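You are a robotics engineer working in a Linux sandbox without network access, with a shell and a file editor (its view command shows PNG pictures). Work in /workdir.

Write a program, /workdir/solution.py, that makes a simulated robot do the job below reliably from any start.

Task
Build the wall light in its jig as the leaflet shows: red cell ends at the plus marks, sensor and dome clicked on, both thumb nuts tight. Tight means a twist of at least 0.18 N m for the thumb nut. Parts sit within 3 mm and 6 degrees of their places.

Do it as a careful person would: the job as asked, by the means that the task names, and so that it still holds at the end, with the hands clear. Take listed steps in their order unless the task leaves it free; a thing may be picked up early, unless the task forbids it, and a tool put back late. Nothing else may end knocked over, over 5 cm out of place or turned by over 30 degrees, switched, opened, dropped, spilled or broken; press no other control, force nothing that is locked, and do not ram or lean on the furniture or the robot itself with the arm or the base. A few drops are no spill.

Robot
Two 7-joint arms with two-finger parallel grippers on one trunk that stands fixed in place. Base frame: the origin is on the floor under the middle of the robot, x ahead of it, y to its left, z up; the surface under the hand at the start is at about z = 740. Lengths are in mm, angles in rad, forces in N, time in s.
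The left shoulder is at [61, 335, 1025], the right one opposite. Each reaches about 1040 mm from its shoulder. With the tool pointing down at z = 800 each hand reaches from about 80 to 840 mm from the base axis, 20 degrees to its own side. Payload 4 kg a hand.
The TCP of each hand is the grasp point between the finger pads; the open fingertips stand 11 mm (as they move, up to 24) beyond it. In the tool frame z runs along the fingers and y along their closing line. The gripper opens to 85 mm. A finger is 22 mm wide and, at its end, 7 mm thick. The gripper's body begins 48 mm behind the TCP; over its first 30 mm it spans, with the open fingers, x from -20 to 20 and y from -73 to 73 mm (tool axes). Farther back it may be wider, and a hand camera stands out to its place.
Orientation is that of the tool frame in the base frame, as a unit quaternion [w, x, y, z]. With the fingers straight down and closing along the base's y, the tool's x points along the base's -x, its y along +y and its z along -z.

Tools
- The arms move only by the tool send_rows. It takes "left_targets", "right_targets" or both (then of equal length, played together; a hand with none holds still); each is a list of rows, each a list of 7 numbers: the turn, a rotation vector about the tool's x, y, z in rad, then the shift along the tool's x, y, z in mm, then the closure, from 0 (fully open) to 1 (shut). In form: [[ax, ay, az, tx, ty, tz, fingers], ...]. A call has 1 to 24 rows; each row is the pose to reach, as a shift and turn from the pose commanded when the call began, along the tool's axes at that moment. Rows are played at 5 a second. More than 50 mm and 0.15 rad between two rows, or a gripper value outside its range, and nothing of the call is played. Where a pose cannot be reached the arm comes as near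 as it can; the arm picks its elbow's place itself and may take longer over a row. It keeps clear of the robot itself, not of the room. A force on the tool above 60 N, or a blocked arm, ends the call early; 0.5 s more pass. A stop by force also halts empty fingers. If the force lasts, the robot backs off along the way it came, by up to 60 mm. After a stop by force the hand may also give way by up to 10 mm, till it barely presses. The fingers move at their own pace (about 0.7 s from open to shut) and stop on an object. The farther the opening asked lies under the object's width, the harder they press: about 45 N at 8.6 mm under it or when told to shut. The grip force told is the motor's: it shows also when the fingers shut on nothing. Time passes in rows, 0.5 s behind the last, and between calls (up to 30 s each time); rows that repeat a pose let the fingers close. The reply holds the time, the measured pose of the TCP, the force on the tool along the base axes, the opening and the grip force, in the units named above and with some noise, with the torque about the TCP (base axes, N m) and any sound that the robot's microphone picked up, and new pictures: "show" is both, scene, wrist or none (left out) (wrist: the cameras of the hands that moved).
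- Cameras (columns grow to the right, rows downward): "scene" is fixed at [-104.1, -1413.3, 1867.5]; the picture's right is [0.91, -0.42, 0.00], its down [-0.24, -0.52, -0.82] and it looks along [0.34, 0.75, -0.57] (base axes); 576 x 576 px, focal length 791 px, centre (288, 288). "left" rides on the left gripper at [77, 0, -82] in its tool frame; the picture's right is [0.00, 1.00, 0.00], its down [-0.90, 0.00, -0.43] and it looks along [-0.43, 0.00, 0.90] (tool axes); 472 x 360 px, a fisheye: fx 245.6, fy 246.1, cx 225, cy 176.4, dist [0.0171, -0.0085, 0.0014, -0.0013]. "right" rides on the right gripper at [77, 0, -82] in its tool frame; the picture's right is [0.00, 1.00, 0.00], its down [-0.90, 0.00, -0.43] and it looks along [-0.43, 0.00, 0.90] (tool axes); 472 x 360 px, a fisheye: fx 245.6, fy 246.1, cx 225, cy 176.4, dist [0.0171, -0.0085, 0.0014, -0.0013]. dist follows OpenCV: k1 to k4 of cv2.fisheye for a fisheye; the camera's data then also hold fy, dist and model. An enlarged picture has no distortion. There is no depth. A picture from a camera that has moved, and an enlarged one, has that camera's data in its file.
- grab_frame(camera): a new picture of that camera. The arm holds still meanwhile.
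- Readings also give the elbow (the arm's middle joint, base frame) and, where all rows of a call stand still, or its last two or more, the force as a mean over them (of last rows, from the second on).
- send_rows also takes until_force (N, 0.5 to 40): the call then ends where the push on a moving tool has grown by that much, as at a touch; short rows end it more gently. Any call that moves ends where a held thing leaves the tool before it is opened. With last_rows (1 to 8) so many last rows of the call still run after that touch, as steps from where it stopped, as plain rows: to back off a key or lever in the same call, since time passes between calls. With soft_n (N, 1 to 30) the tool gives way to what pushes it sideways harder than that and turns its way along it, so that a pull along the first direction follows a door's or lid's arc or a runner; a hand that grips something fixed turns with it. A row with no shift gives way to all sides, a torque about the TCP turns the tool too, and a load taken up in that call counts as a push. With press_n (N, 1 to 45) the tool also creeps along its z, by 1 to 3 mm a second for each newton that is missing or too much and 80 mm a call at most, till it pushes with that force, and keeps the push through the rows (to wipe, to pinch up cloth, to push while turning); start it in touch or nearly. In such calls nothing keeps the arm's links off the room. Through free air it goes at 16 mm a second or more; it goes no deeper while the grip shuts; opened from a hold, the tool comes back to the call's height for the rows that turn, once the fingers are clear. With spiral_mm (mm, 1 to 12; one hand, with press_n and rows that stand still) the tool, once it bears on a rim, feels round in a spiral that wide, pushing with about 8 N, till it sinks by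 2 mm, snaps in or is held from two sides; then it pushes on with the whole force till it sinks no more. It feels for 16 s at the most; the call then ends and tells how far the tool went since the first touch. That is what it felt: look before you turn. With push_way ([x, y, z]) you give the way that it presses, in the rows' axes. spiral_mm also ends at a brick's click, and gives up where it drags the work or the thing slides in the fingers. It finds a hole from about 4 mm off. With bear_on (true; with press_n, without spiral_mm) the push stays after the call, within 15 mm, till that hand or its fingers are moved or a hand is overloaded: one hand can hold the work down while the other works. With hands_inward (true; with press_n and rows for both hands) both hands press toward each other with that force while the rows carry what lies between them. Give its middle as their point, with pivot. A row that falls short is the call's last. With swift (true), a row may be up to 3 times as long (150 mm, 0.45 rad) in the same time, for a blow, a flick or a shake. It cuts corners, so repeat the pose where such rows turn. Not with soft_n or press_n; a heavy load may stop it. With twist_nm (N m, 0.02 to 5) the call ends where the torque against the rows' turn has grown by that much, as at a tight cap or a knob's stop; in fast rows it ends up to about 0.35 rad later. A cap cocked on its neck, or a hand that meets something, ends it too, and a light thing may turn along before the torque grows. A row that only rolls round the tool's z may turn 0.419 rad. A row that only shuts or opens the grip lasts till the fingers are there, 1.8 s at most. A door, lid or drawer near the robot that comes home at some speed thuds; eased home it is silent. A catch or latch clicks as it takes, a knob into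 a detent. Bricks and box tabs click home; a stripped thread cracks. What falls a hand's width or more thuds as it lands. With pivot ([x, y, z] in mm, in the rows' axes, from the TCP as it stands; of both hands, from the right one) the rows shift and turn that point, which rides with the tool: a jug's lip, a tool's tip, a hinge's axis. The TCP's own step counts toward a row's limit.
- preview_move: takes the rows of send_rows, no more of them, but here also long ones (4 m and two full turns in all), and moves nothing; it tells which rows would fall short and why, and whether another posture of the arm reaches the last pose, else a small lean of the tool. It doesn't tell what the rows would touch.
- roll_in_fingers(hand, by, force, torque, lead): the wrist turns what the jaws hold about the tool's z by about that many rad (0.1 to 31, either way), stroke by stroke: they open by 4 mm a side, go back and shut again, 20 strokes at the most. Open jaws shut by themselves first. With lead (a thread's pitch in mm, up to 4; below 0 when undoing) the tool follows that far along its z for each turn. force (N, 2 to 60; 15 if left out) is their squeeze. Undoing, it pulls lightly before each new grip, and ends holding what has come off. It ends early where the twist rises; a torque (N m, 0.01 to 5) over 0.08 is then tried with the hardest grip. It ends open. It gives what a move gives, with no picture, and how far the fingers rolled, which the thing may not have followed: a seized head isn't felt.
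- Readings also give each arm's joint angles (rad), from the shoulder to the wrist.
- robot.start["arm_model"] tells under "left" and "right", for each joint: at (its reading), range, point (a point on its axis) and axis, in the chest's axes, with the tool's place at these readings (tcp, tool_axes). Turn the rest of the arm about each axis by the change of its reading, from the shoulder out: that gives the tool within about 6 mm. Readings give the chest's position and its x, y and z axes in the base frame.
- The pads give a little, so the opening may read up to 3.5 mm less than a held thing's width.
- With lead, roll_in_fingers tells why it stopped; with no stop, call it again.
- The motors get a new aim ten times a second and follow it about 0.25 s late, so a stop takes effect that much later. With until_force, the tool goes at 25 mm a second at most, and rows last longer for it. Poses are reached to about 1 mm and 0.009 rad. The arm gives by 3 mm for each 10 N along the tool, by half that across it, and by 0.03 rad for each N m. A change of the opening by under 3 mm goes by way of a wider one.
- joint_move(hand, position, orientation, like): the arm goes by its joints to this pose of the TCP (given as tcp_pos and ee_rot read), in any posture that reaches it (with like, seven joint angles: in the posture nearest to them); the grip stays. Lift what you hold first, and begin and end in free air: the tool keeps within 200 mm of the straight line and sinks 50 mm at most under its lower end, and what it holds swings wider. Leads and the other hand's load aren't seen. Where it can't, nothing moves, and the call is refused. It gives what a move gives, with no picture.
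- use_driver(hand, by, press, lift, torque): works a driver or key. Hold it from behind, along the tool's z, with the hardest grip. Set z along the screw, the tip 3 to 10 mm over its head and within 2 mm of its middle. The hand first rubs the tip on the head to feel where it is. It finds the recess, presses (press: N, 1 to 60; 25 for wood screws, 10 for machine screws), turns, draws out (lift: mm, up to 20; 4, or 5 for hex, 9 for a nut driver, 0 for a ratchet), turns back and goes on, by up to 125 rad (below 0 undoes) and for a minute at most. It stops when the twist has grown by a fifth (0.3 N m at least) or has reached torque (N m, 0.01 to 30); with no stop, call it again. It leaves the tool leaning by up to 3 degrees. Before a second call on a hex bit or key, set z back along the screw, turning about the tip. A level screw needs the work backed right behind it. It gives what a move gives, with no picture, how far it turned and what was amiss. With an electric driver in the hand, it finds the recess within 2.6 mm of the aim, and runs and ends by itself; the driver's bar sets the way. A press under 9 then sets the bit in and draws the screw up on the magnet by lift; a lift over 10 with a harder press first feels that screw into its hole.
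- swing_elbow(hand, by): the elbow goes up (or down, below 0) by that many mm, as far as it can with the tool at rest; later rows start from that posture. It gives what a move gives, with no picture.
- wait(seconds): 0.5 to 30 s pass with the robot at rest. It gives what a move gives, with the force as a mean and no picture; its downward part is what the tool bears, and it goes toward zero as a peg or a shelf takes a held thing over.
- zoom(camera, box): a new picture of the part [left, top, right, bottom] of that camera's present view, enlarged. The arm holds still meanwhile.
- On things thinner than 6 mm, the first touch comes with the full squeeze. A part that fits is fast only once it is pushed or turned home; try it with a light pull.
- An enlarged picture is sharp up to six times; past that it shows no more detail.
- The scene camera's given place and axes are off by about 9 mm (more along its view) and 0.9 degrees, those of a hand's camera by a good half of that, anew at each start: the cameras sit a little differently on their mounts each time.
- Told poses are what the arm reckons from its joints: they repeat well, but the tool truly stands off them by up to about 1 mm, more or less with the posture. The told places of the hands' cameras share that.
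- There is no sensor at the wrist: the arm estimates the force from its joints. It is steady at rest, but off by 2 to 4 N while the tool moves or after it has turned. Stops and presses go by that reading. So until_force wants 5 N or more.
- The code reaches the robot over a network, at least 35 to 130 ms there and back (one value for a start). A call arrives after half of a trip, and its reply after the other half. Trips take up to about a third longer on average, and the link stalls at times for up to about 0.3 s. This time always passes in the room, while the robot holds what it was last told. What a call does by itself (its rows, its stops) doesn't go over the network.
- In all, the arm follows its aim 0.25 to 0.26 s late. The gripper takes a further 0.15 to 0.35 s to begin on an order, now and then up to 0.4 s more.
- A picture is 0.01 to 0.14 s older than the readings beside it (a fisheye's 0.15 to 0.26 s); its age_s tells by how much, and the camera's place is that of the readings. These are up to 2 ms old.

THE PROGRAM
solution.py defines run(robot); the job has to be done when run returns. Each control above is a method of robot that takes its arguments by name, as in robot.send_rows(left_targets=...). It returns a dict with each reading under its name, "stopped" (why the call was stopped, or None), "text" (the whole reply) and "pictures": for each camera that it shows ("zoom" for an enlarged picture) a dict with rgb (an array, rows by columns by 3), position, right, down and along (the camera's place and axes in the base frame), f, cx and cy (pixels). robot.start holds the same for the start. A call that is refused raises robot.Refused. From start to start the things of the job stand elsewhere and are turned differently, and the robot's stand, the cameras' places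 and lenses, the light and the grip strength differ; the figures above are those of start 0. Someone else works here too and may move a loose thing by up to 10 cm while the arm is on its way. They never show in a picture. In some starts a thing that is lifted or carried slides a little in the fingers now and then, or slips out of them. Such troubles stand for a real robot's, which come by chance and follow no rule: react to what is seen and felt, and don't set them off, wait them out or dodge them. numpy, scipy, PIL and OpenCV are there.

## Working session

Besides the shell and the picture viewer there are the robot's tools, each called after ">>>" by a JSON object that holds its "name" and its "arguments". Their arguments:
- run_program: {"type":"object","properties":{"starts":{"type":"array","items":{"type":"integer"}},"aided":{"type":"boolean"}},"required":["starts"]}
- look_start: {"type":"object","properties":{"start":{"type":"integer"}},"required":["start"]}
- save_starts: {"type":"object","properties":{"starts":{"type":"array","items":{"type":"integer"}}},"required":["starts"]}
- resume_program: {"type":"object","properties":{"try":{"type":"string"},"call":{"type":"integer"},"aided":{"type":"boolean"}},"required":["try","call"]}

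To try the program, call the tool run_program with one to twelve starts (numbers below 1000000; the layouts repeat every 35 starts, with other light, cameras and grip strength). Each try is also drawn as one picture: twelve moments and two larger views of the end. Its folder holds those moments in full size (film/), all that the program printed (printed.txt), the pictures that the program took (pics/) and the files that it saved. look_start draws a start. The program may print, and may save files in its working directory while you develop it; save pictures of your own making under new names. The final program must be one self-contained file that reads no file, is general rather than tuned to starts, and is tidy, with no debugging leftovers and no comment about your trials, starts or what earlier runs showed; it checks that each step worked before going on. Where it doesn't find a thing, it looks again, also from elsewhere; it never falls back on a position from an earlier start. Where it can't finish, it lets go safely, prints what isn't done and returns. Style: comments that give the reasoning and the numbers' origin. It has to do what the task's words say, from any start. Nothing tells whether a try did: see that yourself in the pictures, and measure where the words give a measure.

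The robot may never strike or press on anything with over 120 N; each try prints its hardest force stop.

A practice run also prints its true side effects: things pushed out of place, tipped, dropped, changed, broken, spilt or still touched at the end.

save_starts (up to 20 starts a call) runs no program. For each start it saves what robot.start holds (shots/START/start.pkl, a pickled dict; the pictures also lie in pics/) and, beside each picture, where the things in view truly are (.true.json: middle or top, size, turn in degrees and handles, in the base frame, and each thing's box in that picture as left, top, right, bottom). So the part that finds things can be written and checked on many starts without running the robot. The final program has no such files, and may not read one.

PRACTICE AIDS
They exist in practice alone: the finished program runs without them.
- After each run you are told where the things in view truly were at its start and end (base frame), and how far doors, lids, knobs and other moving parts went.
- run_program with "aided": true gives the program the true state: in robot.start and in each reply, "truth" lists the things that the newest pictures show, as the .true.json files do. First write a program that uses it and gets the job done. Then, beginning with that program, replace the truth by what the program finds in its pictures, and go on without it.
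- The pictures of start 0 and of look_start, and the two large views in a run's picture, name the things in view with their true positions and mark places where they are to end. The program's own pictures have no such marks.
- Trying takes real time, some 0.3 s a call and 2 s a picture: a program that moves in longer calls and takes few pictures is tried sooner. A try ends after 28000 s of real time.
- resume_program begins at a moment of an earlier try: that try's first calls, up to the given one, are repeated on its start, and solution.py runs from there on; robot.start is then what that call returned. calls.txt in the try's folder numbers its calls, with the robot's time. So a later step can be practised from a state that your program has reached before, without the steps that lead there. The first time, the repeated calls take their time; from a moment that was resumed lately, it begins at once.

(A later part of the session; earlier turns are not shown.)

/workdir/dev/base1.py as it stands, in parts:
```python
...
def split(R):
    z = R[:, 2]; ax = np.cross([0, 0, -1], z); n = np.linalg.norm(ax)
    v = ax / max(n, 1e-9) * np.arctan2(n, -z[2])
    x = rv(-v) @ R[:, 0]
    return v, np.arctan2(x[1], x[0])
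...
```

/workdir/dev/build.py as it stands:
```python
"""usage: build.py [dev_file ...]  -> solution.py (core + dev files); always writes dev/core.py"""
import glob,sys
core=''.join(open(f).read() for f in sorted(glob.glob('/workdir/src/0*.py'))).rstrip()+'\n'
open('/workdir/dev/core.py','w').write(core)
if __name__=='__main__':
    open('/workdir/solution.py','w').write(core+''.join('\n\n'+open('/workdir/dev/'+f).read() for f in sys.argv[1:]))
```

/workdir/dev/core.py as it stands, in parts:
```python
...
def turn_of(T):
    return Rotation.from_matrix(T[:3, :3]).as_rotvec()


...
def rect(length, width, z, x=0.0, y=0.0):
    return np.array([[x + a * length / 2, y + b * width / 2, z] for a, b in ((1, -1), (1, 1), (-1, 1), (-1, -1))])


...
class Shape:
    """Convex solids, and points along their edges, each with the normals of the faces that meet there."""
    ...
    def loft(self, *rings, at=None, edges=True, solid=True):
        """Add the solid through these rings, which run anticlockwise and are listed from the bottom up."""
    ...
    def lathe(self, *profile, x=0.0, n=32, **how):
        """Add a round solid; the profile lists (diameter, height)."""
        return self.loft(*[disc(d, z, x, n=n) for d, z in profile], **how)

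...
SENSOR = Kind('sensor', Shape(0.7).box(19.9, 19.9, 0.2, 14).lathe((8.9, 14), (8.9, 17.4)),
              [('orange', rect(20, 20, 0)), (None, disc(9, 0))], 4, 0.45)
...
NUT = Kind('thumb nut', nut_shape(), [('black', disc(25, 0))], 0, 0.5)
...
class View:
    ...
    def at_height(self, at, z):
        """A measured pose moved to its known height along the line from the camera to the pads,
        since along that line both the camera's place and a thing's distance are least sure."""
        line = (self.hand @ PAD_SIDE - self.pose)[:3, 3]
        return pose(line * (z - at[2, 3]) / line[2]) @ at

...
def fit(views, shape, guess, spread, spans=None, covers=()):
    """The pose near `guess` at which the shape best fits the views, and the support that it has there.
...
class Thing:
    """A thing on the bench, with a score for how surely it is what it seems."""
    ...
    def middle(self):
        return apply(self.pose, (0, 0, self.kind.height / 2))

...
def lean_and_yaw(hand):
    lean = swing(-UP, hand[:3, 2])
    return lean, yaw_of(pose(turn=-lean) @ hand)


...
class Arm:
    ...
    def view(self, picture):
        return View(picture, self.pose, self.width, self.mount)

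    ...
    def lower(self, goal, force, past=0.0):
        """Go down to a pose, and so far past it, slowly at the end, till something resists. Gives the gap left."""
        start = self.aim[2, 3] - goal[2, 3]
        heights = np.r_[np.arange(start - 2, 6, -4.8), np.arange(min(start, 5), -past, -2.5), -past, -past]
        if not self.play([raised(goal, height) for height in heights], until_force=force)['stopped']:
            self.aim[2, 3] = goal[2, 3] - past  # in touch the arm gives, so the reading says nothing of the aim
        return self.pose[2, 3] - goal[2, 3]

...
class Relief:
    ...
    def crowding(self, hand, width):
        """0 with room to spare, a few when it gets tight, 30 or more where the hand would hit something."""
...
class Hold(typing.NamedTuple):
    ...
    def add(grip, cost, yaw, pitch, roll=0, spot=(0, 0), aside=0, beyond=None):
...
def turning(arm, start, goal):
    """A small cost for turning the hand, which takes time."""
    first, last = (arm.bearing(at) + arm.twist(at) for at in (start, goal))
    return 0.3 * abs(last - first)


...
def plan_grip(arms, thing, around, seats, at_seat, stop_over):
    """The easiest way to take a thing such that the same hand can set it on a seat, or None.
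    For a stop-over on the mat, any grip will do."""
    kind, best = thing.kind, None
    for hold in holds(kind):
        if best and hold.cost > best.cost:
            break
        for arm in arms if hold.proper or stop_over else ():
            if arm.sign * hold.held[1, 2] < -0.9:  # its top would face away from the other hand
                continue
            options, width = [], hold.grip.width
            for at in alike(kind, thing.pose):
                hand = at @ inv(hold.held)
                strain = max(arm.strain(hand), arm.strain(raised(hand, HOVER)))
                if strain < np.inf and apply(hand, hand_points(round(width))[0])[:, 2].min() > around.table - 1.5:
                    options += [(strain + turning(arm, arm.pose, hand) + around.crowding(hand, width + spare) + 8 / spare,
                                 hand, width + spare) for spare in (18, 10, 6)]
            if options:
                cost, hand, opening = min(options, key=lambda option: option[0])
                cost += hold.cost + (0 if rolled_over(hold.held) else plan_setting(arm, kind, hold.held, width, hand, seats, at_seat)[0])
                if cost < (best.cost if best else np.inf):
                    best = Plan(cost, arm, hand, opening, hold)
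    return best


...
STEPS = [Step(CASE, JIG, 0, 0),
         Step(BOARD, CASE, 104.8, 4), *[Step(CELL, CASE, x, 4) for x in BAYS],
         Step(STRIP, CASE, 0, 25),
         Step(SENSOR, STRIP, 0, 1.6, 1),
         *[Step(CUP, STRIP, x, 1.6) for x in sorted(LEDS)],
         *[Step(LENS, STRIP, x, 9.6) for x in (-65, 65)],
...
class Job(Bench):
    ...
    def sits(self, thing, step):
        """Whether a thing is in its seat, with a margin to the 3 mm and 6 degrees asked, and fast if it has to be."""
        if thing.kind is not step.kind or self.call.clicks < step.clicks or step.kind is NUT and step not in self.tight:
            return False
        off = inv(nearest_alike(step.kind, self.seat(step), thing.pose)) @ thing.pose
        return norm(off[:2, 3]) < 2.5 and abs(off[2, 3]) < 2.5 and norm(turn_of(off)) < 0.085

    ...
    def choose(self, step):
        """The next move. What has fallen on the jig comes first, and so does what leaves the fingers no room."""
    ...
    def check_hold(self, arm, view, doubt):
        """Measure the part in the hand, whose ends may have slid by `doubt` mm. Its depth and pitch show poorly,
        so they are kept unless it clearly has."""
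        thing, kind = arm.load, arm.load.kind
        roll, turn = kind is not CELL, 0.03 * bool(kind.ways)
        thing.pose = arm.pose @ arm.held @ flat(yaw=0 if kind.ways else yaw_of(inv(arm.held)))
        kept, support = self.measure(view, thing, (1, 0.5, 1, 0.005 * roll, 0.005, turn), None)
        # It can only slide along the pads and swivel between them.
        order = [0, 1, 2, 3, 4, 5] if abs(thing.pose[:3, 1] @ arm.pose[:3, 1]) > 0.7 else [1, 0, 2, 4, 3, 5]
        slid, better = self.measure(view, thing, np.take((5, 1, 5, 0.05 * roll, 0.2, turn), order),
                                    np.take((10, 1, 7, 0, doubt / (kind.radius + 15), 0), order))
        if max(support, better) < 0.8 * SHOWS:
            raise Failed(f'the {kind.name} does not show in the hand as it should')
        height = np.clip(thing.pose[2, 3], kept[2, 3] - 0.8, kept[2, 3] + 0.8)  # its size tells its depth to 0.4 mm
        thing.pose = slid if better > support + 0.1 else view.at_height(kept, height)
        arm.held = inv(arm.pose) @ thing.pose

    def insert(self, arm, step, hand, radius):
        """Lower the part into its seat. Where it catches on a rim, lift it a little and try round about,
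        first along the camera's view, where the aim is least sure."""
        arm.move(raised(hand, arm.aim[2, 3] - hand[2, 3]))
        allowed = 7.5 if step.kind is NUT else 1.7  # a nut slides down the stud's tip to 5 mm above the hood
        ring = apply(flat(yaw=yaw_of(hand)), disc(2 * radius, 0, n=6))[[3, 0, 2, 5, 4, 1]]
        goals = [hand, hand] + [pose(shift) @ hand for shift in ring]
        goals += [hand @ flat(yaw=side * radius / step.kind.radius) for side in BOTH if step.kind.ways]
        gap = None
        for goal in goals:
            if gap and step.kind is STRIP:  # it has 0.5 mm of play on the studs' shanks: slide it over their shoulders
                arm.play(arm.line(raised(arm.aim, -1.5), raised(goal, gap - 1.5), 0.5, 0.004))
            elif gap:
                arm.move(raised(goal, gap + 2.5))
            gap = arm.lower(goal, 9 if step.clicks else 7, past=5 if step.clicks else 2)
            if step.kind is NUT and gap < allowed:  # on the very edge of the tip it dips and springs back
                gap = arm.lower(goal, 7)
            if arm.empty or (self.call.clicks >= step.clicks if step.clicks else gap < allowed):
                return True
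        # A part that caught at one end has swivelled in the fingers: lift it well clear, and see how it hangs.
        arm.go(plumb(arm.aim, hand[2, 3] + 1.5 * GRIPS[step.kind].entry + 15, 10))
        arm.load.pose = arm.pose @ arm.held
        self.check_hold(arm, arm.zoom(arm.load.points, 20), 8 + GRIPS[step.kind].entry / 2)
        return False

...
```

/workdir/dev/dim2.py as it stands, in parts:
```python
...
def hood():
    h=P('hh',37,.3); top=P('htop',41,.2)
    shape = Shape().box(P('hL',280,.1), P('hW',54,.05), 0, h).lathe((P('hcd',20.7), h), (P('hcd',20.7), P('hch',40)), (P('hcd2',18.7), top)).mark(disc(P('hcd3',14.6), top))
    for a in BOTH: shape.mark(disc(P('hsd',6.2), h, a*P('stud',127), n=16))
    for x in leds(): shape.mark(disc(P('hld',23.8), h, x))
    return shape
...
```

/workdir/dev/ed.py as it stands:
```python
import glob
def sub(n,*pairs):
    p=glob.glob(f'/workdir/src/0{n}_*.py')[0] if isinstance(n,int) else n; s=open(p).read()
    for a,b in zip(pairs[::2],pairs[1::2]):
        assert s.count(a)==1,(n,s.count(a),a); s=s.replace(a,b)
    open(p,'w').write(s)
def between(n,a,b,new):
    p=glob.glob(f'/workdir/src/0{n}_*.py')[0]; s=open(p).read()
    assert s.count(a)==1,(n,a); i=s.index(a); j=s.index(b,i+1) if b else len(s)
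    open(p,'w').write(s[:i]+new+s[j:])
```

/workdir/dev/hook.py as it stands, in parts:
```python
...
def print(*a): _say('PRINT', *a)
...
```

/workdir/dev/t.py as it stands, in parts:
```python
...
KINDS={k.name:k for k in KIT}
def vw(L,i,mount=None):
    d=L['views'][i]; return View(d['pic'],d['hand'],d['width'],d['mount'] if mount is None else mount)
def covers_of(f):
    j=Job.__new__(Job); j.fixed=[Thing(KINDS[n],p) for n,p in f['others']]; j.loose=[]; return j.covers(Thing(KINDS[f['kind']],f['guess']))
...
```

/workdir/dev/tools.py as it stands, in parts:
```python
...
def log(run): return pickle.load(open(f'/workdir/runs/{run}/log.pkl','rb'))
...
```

View /workdir/tmp/m.png

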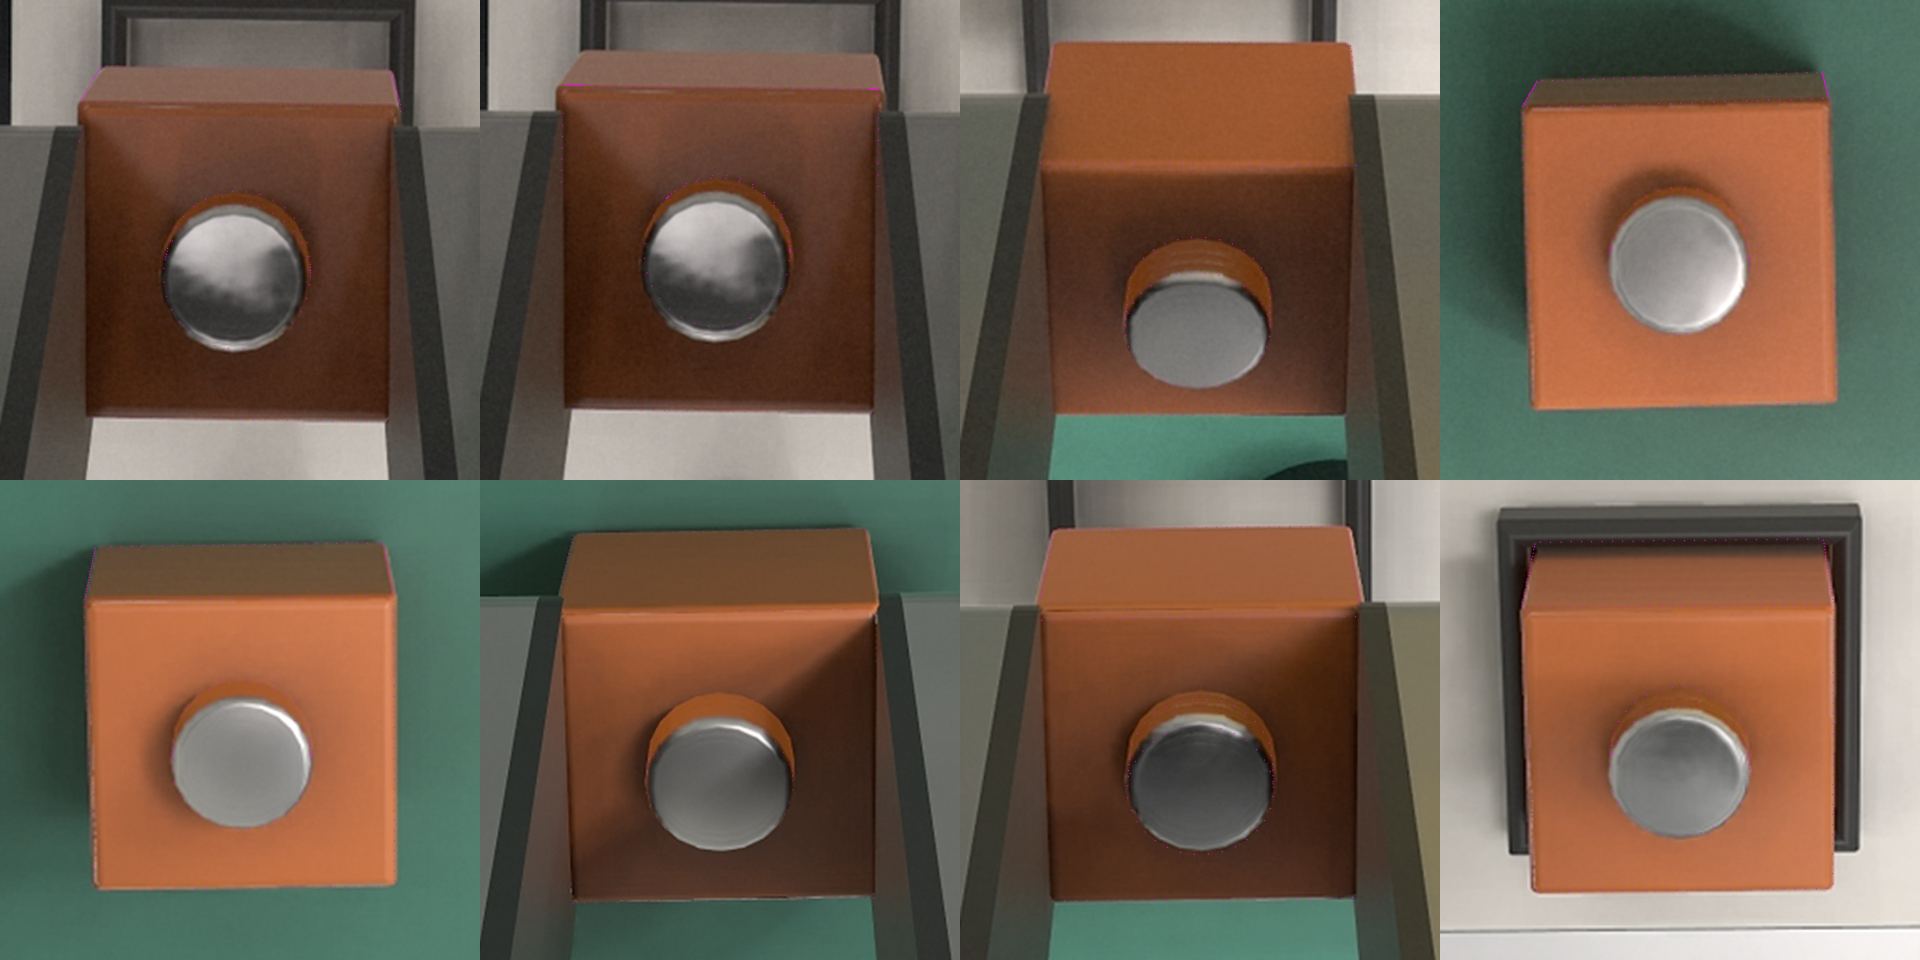

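```bash
cd /workdir/dev; cat > t47.py <<'E'
from t import *
import glob
D=[]
for d in sorted(glob.glob('/workdir/runs/050*')):
    L=log(d.split('/')[-1]); seen=set()
    for f in L['fits']:
        if f['kind']=='sensor' and f['view'] not in seen and not (d.endswith('101') and f['view'] in(41,42,43)) and not (d.endswith('100') and f['view']==40):
            seen.add(f['view']); D.append((vw(L,f['view']),f['at'],covers_of(f)))
print(len(D))
def mk(p): return Shape(0.7).loft(rect(p[0],p[0],p[1]),rect(p[2],p[2],p[3])).lathe((p[4],14),(p[5],p[6]))
def sc(p):
    sh=mk(p); return np.mean([fit([v],sh,at,(1,1,1,.005,.005,.03),None,c)[1] for v,at,c in D])
p=np.array([19.9,.2,19.9,14,8.9,8.9,17.4]); best=sc(p); print(best)
for step in (.4,.2,.2,.1):
    for k in range(7):
        for s in (step,-step):
            while True:
                q=p.copy(); q[k]+=s; v=sc(q)
                if v>best+1e-3: p,best=q,v
                else: break
    print(step,p,best,flush=True)
L=log('050_start101'); f=L['fits'][34]; v=vw(L,40)
for sh in (SENSOR.shape,mk(p)):
    a,s=fit([v],sh,f['guess'],(1,.5,1,.005,.005,.03)); b,t=fit([v],sh,f['guess'],(5,1,5,.05,.2,.03),(10,1,7,0,8/29,0)); print(s,t,(inv(a)@b)[:3,3],np.degrees(turn_of(inv(a)@b)))
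E
timeout 570 python t47.py
```

```text
50
0.6372981612324572
0.4 [19.9  0.2 19.9 14.   8.9  8.9 17.4] 0.6372981612324572
0.2 [20.1  0.4 19.9 14.   8.9  8.9 17.4] 0.6461262501230091
0.2 [20.1  0.4 19.9 14.   8.9  8.9 17.4] 0.6461262501230091
0.1 [20.1  0.4 19.9 14.1  9.   8.9 17.4] 0.6581586165114232
0.5858734343010271 0.7118765641124298 [-3.179  0.146 -3.141] [-0.123 10.126  0.102]
0.5625644388085687 0.7215836231090528 [-3.201  0.107 -2.891] [-0.058 10.526  0.088]
```

```bash
cd /workdir/dev; PYTHONPATH=. python - <<'E'
from ed import *
sub(8,"""        thing.pose = slid if better > support + 0.1 else view.at_height(kept, height)
""","""        margin = 0.1 + norm((slid - kept)[:3, 3]) / 60  # after a long slide, the old pose would hardly fit at all
        thing.pose = slid if better > support + margin else view.at_height(kept, height)
""",
"""        allowed = 7.5 if step.kind is NUT else 1.7  # a nut slides down the stud's tip to 5 mm above the hood
""","",
"""        for goal in goals:
            if gap and""","""        for k, goal in enumerate(goals):
            # A nut slides down the stud's tip to 5 mm above the hood. For the rest, rims leave gaps of 4 mm
            # or more, and a small gap that stays whichever way the part is shifted is the arm's own error.
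            allowed = 7.5 if step.kind is NUT else min(1.7 + 0.4 * k, 3.3)
            if gap and""",
"""                gap = arm.lower(goal, 7)
""","""                gap = arm.lower(goal, 7)
            if self.call.clicks < step.clicks and gap < allowed:  # it is in, so it is safe to press harder
                gap = arm.lower(goal, 18, past=10)
""",
"""        return norm(off[:2, 3]) < 2.5 and abs""","""        play = 5 if step.kind.radius > 100 else 2.5  # a long part shows less exactly, but it only goes down where it fits
        return norm(off[:2, 3]) < play and abs""")
sub(6,"""                    options += [(strain + turning(arm, arm.pose, hand) + around.crowding(hand, width + spare) + 8 / spare,
                                 hand, width + spare) for spare in (18, 10, 6)]
""","""                    cost, shut = strain + turning(arm, arm.pose, hand), around.crowding(hand, width)
                    options += [(cost + max(shut, around.crowding(hand, width + spare)) + 8 / spare, hand, width + spare)
                                for spare in (18, 10, 6)]
""")
E
cat hook.py | sed -n 1,90p; cat t8.py
```

```text
# ======== development logging (not part of the final program)
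import pickle as _pk, time as _time, traceback as _tb, builtins as _bi, os as _os
np.set_printoptions(suppress=True, precision=2, linewidth=220)
_out = open('out.txt', 'w'); _V = []; _F = []; _N = [0, 0.0]; _R = []
def _say(*a): _bi.print(f'[{_N[0]} {_N[1]:.0f}]', *a, file=_out, flush=True)
def print(*a): _say('PRINT', *a)
def _six(T): return f'{T[:3,3].round(2)} {(turn_of(T)*1000).round().astype(int)}'
class _Robot:
    def __init__(s, r): s._r = r; s.start = r.start; s.Refused = r.Refused
    def __getattr__(s, n):
        f = getattr(s._r, n)
        def g(**k):
            _N[0] += 1; r = f(**k); _R.append((n, k, r)); _N[1] = r.get('time', _N[1]) or _N[1]
            ex = [l for l in r['text'].split('\n') if l and not l.startswith(('time', 'left_', 'right_', 'chest', 'left joints allow', 'right joints allow'))]
            if ex and n not in ('zoom', 'grab_frame') and not k.get('show'): _say('   >', n, {a: b for a, b in k.items() if 'targets' not in a and a != 'push_way'}, ' / '.join(ex)[:400])
            return r
        return g
def _wrap(obj, name, after=None, before=None):
    f = obj[name] if isinstance(obj, dict) else getattr(obj, name, None)
    if f is None: return
    def g(*a, **k):
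        b = before(*a, **k) if before else None
        r = f(*a, **k)
        if after: after(r, b, *a, **k)
        return r
    obj.__setitem__(name, g) if isinstance(obj, dict) else setattr(obj, name, g)
def _view(v, b, arm, pic): v.id = len(_V); _V.append(dict(pic=pic, hand=v.hand, width=v.width, mount=arm.mount, side=arm.side, call=_N[0]))
_wrap(Arm, 'view', _view)
def _state(job): return [(t.kind.name, t.pose, t in job.fixed) for t in job.fixed + job.loose]
def _meas(r, g, job, view, thing, spread, spans=None):
    _F.append(dict(view=view.id, kind=thing.kind.name, guess=g, at=r[0], match=r[1], spread=spread, spans=spans, others=[(t.kind.name, t.pose) for t in job.fixed + job.loose if t is not thing]))
    _say(f'  fit#{len(_F)-1} v{view.id} {thing.kind.name} m={r[1]:.2f} d={_six(inv(g) @ r[0])} z={r[0][2,3]:.1f}')
_wrap(Job, 'measure', _meas, lambda job, view, thing, *a, **k: thing.pose)
_wrap(Job, 'pick', lambda r, b, job, t, p: _say(f'  gripped w={p.arm.width} dheld={_six(inv(p.hold.held) @ p.arm.held)} F={p.arm.force}'))
_wrap(Job, 'inspect', None, lambda job, t, p: _say(f'PICK {t.kind.name} {t.middle.round()} tilt={np.degrees(tilt_of(t.pose)):.0f} {p.arm.side} cost={p.cost:.1f} open={p.opening:.0f} lean={np.degrees(lean_and_yaw(inv(p.hold.held))[0]).round()} yaw={np.degrees(lean_and_yaw(p.hand)[1]):.0f}'))
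_wrap(Job, 'survey', lambda r, b, job: (_say('SURVEY', round(job.table, 1), ' '.join(f'{t.kind.name.split()[-1]}({t.middle[0]:.0f},{t.middle[1]:.0f}){t.score:.1f}' for t in job.fixed + job.loose))))
_wrap(Arm, 'lower', lambda r, b, arm, goal, *a, **k: _say(f'  lowered err={(arm.pose[:3,3]-goal[:3,3]).round(1)} {(turn_of(arm.pose @ inv(goal))*1000).round().astype(int)} F={arm.force}'))
_wrap(Arm, 'roll', lambda r, b, arm, *a, **k: _say(f'  rolled d={(arm.pose[:3,3]-b).round(1)} F={arm.force} T={_R[-1][2][arm.side+"_torque"]}'), lambda arm, *a, **k: arm.pose[:3, 3])
_wrap(Job, 'insert', lambda r, b, job, arm, step, *a: _say(f'INSERT {step.kind.name} ok={r} calls={_N[0]-b}'), lambda *a: _N[0])
_wrap(Job, 'check_hold', lambda r, b, job, arm, *a: _say(f'  hold d={_six(inv(nearest_alike(arm.load.kind, b, arm.held)) @ arm.held)}'), lambda job, arm, *a: arm.held)
_wrap(Job, 'put_down', None, lambda job, arm, spots: _say('PUTDOWN', spots[0][:3, 3].round()))
_wrap(Job, 'look_at_seat', lambda r, b, job, arm, t, step: _say(f'SEAT {t.kind.name} shows={r} sits={job.sits(t, step)} off={_six(inv(nearest_alike(t.kind, job.seat(step), t.pose)) @ t.pose)}'))
_X = []
def _exam(r, b, job, kind, spot):
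    _X.append(dict(views=[len(_V) - 2, len(_V) - 1], kind=kind.name, spot=spot, things=_state(job), table=job.table, at=r and r.pose, truth=_R[-1][2].get('truth')))
    _say(f'EXAMINE#{len(_X)-1} v{len(_V)-1} {kind.name} {spot.round()} ->', r and f'{r.middle.round(1)} tilt={np.degrees(tilt_of(r.pose)):.0f} m={r.score-1:.2f}', f'cpu={_time.process_time()-b:.0f}')
_wrap(Job, 'examine', _exam, lambda *a: _time.process_time())
_S = {}; _ALL = list(STEPS)
def _snap(job, step, *a):
    k = _ALL.index(step); things = job.fixed + job.loose
    _say(f'STEP {k} {step.kind.name}')
    _S[_N[0]] = dict(things=_state(job), scores=[t.score for t in things], done={_ALL.index(s): things.index(t) for s, t in job.done.items()}, clicks=job.call.clicks, tight=[_ALL.index(s) for s in job.tight], arms=[(a.mount, a.asked) for a in job.arms], table=job.table, room=job.room_map, foreign=job.foreign)
_wrap(Job, 'attempt', None, _snap)
_wrap(Arm, 'lift_elbow', lambda r, b, arm, *a: _N[0] > b[0] and _say('  elbow', b[1], '->', arm.elbow), lambda arm, *a: (_N[0], arm.elbow))
RESUME = None  # (run, call number in out.txt)
def _restore(job, snap):
    kinds = {k.name: k for k in KIT}
    job.table, job.room_map, job.call.clicks, job.tight = snap['table'], snap['room'], snap['clicks'], {_ALL[k] for k in snap['tight']}
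    job.foreign = snap.get('foreign', job.foreign)
    for a, s in zip(job.arms, snap['arms']): a.mount, a.asked = s
    for (n, p, fx), sc in zip(snap['things'], snap['scores']): (job.fixed if fx else job.loose).append(Thing(kinds[n], p, sc))
    job.done = {_ALL[k]: job.fixed[i] for k, i in snap['done'].items()}
_run = run
def run(robot):
    t0 = _time.time()
    try:
        if RESUME:
            Job.survey = lambda job: _restore(job, _pk.load(open(f'/workdir/runs/{RESUME[0]}/log.pkl', 'rb'))['snaps'][RESUME[1]])
        _run(_Robot(robot))
    except Exception:
        _say(_tb.format_exc())
    finally:
        _say('END real', round(_time.time() - t0), 'cpu', round(_time.process_time())); _pk.dump(dict(views=_V, fits=_F, snaps=_S, calls=_R, start=robot.start, exams=_X), open('log.pkl', 'wb'))
_wrap(Job, 'register', lambda r, b, job, v, spot, part: _say(f'  reg v{v.id} err={(apply(r, spot) - spot).round(1)} {yaw_of(r)*1000:.0f} m={_LAST[0]:.2f}'))
_LAST = [0]
_wrap(globals(), 'fit', lambda r, b, *a, **k: _LAST.__setitem__(0, r[1]))
_wrap(Job, 'see_seat', lambda r, b, job, v, step, part: _say(f'  carrier d={_six(inv(b) @ job.seat(step))} m={_LAST[0]:.2f}'), lambda job, v, step, part: job.seat(step))
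from t import *
NAMES={'back case':CASE,'light hood':HOOD,'lamp strip':STRIP,'lithium cell':CELL,'driver board':BOARD,'reflector cup':CUP,'triple lens':LENS,'sensor block':SENSOR,'sensor dome':DOME,'thumb nut':NUT}
class Rb: pass
def mk(s):
    r=Rb(); r.start=pickle.load(open(f'../shots/{s}/start.pkl','rb')); j=Job(r)
    j.loose=[Thing(NAMES[t['name']],flat(*t['centre'][:2],740+RESTS_AT.get(NAMES[t['name']],0),np.radians(t['yaw']))) for t in truth(s) if t['name'] in NAMES]
    st=[t for t in j.loose if t.kind is STRIP][0]
    J=flat(*(st.pose[:2,3]-[183,100]),746,-np.pi/2); jx,jy=J[:2,3]; P=j.chart.points(0)
    j.fixed=[Thing(JIG,J)]
    j.room_map=np.minimum(np.maximum(jx+235-P[...,0],abs(P[...,1]-jy)-212),np.minimum(jx+458-P[...,0],jy+630-P[...,1]))
    return j
if __name__=='__main__':
  for s in range(int(sys.argv[1]),35,2):
    j=mk(s); out=[]
    for step in STEPS:
        th,p,spots=j.choose(step)
        if not th:
            c=[t for t in j.loose if t.kind is step.kind]
            if not c: continue
            th=c[0]; out.append(f'{th.kind.name} NONE {th.middle.round()} {np.degrees(yaw_of(th.pose)):.0f}')
        else:
            l=np.degrees(lean_and_yaw(inv(p.hold.held))[0])
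            if p.hold.grip is not GRIPS[th.kind] or p.cost>9 or spots or abs(p.hand[2,1])>.01: out.append(f'{th.kind.name.split()[-1]} {p.arm.side[0]} c{p.cost:.0f} r{np.degrees(p.hand[2,1]):.0f} p{np.degrees(p.hand[2,0]):.0f}'+(' STOP' if spots else '')+(f' w{p.hold.grip.width:.0f}' if p.hold.grip is not GRIPS[th.kind] else '')+(f' {th.middle.round()}' if p.cost>14 else ''))
        th.pose=j.seat(step); j.loose.remove(th); j.fixed.append(th)
    print(s,j.fixed[0].pose[:2,3].astype(int),' | '.join(out),flush=True)
```

```bash
cd /workdir/dev; cat > t48.py <<'E'
"""choose at a snapshot"""
from t import *
class Rb: pass
def at_snap(run,call):
    L=log(run); r=Rb(); r.start=L['start']; j=Job(r); snap=L['snaps'][call]
    j.table,j.room_map,j.foreign=snap['table'],snap['room'],snap['foreign']
    for (n,p,fx),sc in zip(snap['things'],snap['scores']): (j.fixed if fx else j.loose).append(Thing(KINDS[n],p,sc))
    j.done={STEPS[k]:j.fixed[i] for k,i in snap['done'].items()}
    return j
if __name__=='__main__':
  for call in sys.argv[2:]:
    j=at_snap(sys.argv[1],int(call)); step=next(s for s in STEPS if s not in j.done); t0=time.time()
    th,p,spots=j.choose(step); print(th.kind.name,th.middle.round(),p.arm.side,round(p.cost,1),p.hold.grip,np.degrees(lean_and_yaw(inv(p.hold.held))[0]).round(),inv(p.hold.held)[:3,3].round(1),bool(spots),p.opening,round(time.time()-t0,1))
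E
python t48.py 050_start102 58 70 86 98; python t8.py 0 > ../tmp/a.txt & python t8.py 1 > ../tmp/b.txt; wait; cat ../tmp/a.txt ../tmp/b.txt | sort -n
```

```text
cell [473. 311. 753.] left 10.7 Grip(width=18.2, middle=9, tips=1.5, entry=14, slide=5, roll=0.2) [  4. -23.   0.] [-8.3 -1.4 28.6] False 36.2 3.1
cell [473. 310. 754.] left 8.8 Grip(width=18.2, middle=9, tips=1.5, entry=14, slide=5, roll=0.2) [ -0. -23.   0.] [-8.   0.  27.9] False 36.2 2.7
cell [474. 311. 755.] left 8.0 Grip(width=18.2, middle=9, tips=1.5, entry=14, slide=5, roll=0.2) [ -0. -23.   0.] [-8.   0.  27.9] False 36.2 2.3
cell [474. 310. 754.] left 8.0 Grip(width=18.2, middle=9, tips=1.5, entry=14, slide=5, roll=0.2) [ -0. -23.   0.] [-8.   0.  27.9] False 36.2 2.3
0 [532 -60] cell l c8 r4 p6 | lens r c12 r0 p22 STOP w25
1 [532 140] lens r c14 r5 p-22
2 [532  90] lens r c7 r3 p0
3 [582 140] board l c10 r0 p17
4 [582 -10] board l c2 r0 p-6 STOP | strip l c7 r-2 p11 | lens r c6 r3 p0
5 [529  55] 
6 [532  40] cell l c17 r11 p0 [510. 214. 749.]
7 [532 -10] lens r c11 r0 p-22
8 [582  40] strip l c5 r-2 p0 | lens r c11 r6 p11
9 [534  27] board l c4 r0 p6 STOP
10 [532 -60] board l c4 r0 p11 STOP
11 [532 -10] board l c2 r0 p0 STOP
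12 [582  90] strip l c4 r-2 p0 | lens r c8 r6 p0
13 [582  90] board l c4 r0 p11 STOP | lens l c9 r0 p22
14 [532  40] 
15 [582  90] strip l c4 r-2 p0
16 [532  40] cell l c9 r-4 p-6
17 [532  90] cell l c15 r11 p-0 [525. 266. 749.]
18 [632 -60] case l c16 r0 p17 STOP w19 [861. 332. 771.] | board l c1 r0 p0 STOP | strip l c17 r0 p22 w25 [815.  40. 755.]
19 [582  90] board l c12 r0 p22 | strip l c4 r-2 p0
20 [532  40] cell l c10 r8 p6 | lens r c12 r3 p22
21 [532  90] lens r c16 r5 p-22 [ 803. -164.  745.]
22 [532  40] 
23 [532 140] lens r c14 r8 p11
24 [532 -60] board l c2 r0 p0 STOP
25 [532 -10] 
26 [582 140] board l c7 r0 p22 STOP | lens r c8 r3 p11 | lens l c11 r-3 p22
27 [532  40] lens r c10 r6 p11
28 [582 -10] strip l c7 r-2 p11
29 [582  90] case l c4 r-1 p0 | strip l c4 r-2 p0 | lens l c11 r0 p22
30 [532  40] 
31 [587  76] strip l c5 r-2 p0 | sensor l c12 r0 p22
32 [532  40] 
33 [532  40] 
34 [582  40] board l c5 r0 p11 STOP | cell l c10 r8 p6 | strip l c5 r-2 p0
```

```bash
cd /workdir; ls; ls runs | tail -3; wc -l src/*.py; grep -n "4 mm or more" src/*.py
```

```text
dev
pics
runs
shots
solution.py
src
src_v2_020
src_v2_025
src_v2_026
src_v2_031
src_v2_039
src_v2_048
start0
tmp
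050_start109
050_start110
050_start111
   196 src/01_geometry.py
   180 src/02_parts.py
   202 src/03_vision.py
   256 src/04_find.py
   245 src/05_arm.py
   227 src/06_plan.py
   247 src/07_bench.py
   439 src/08_job.py
  1992 total
```

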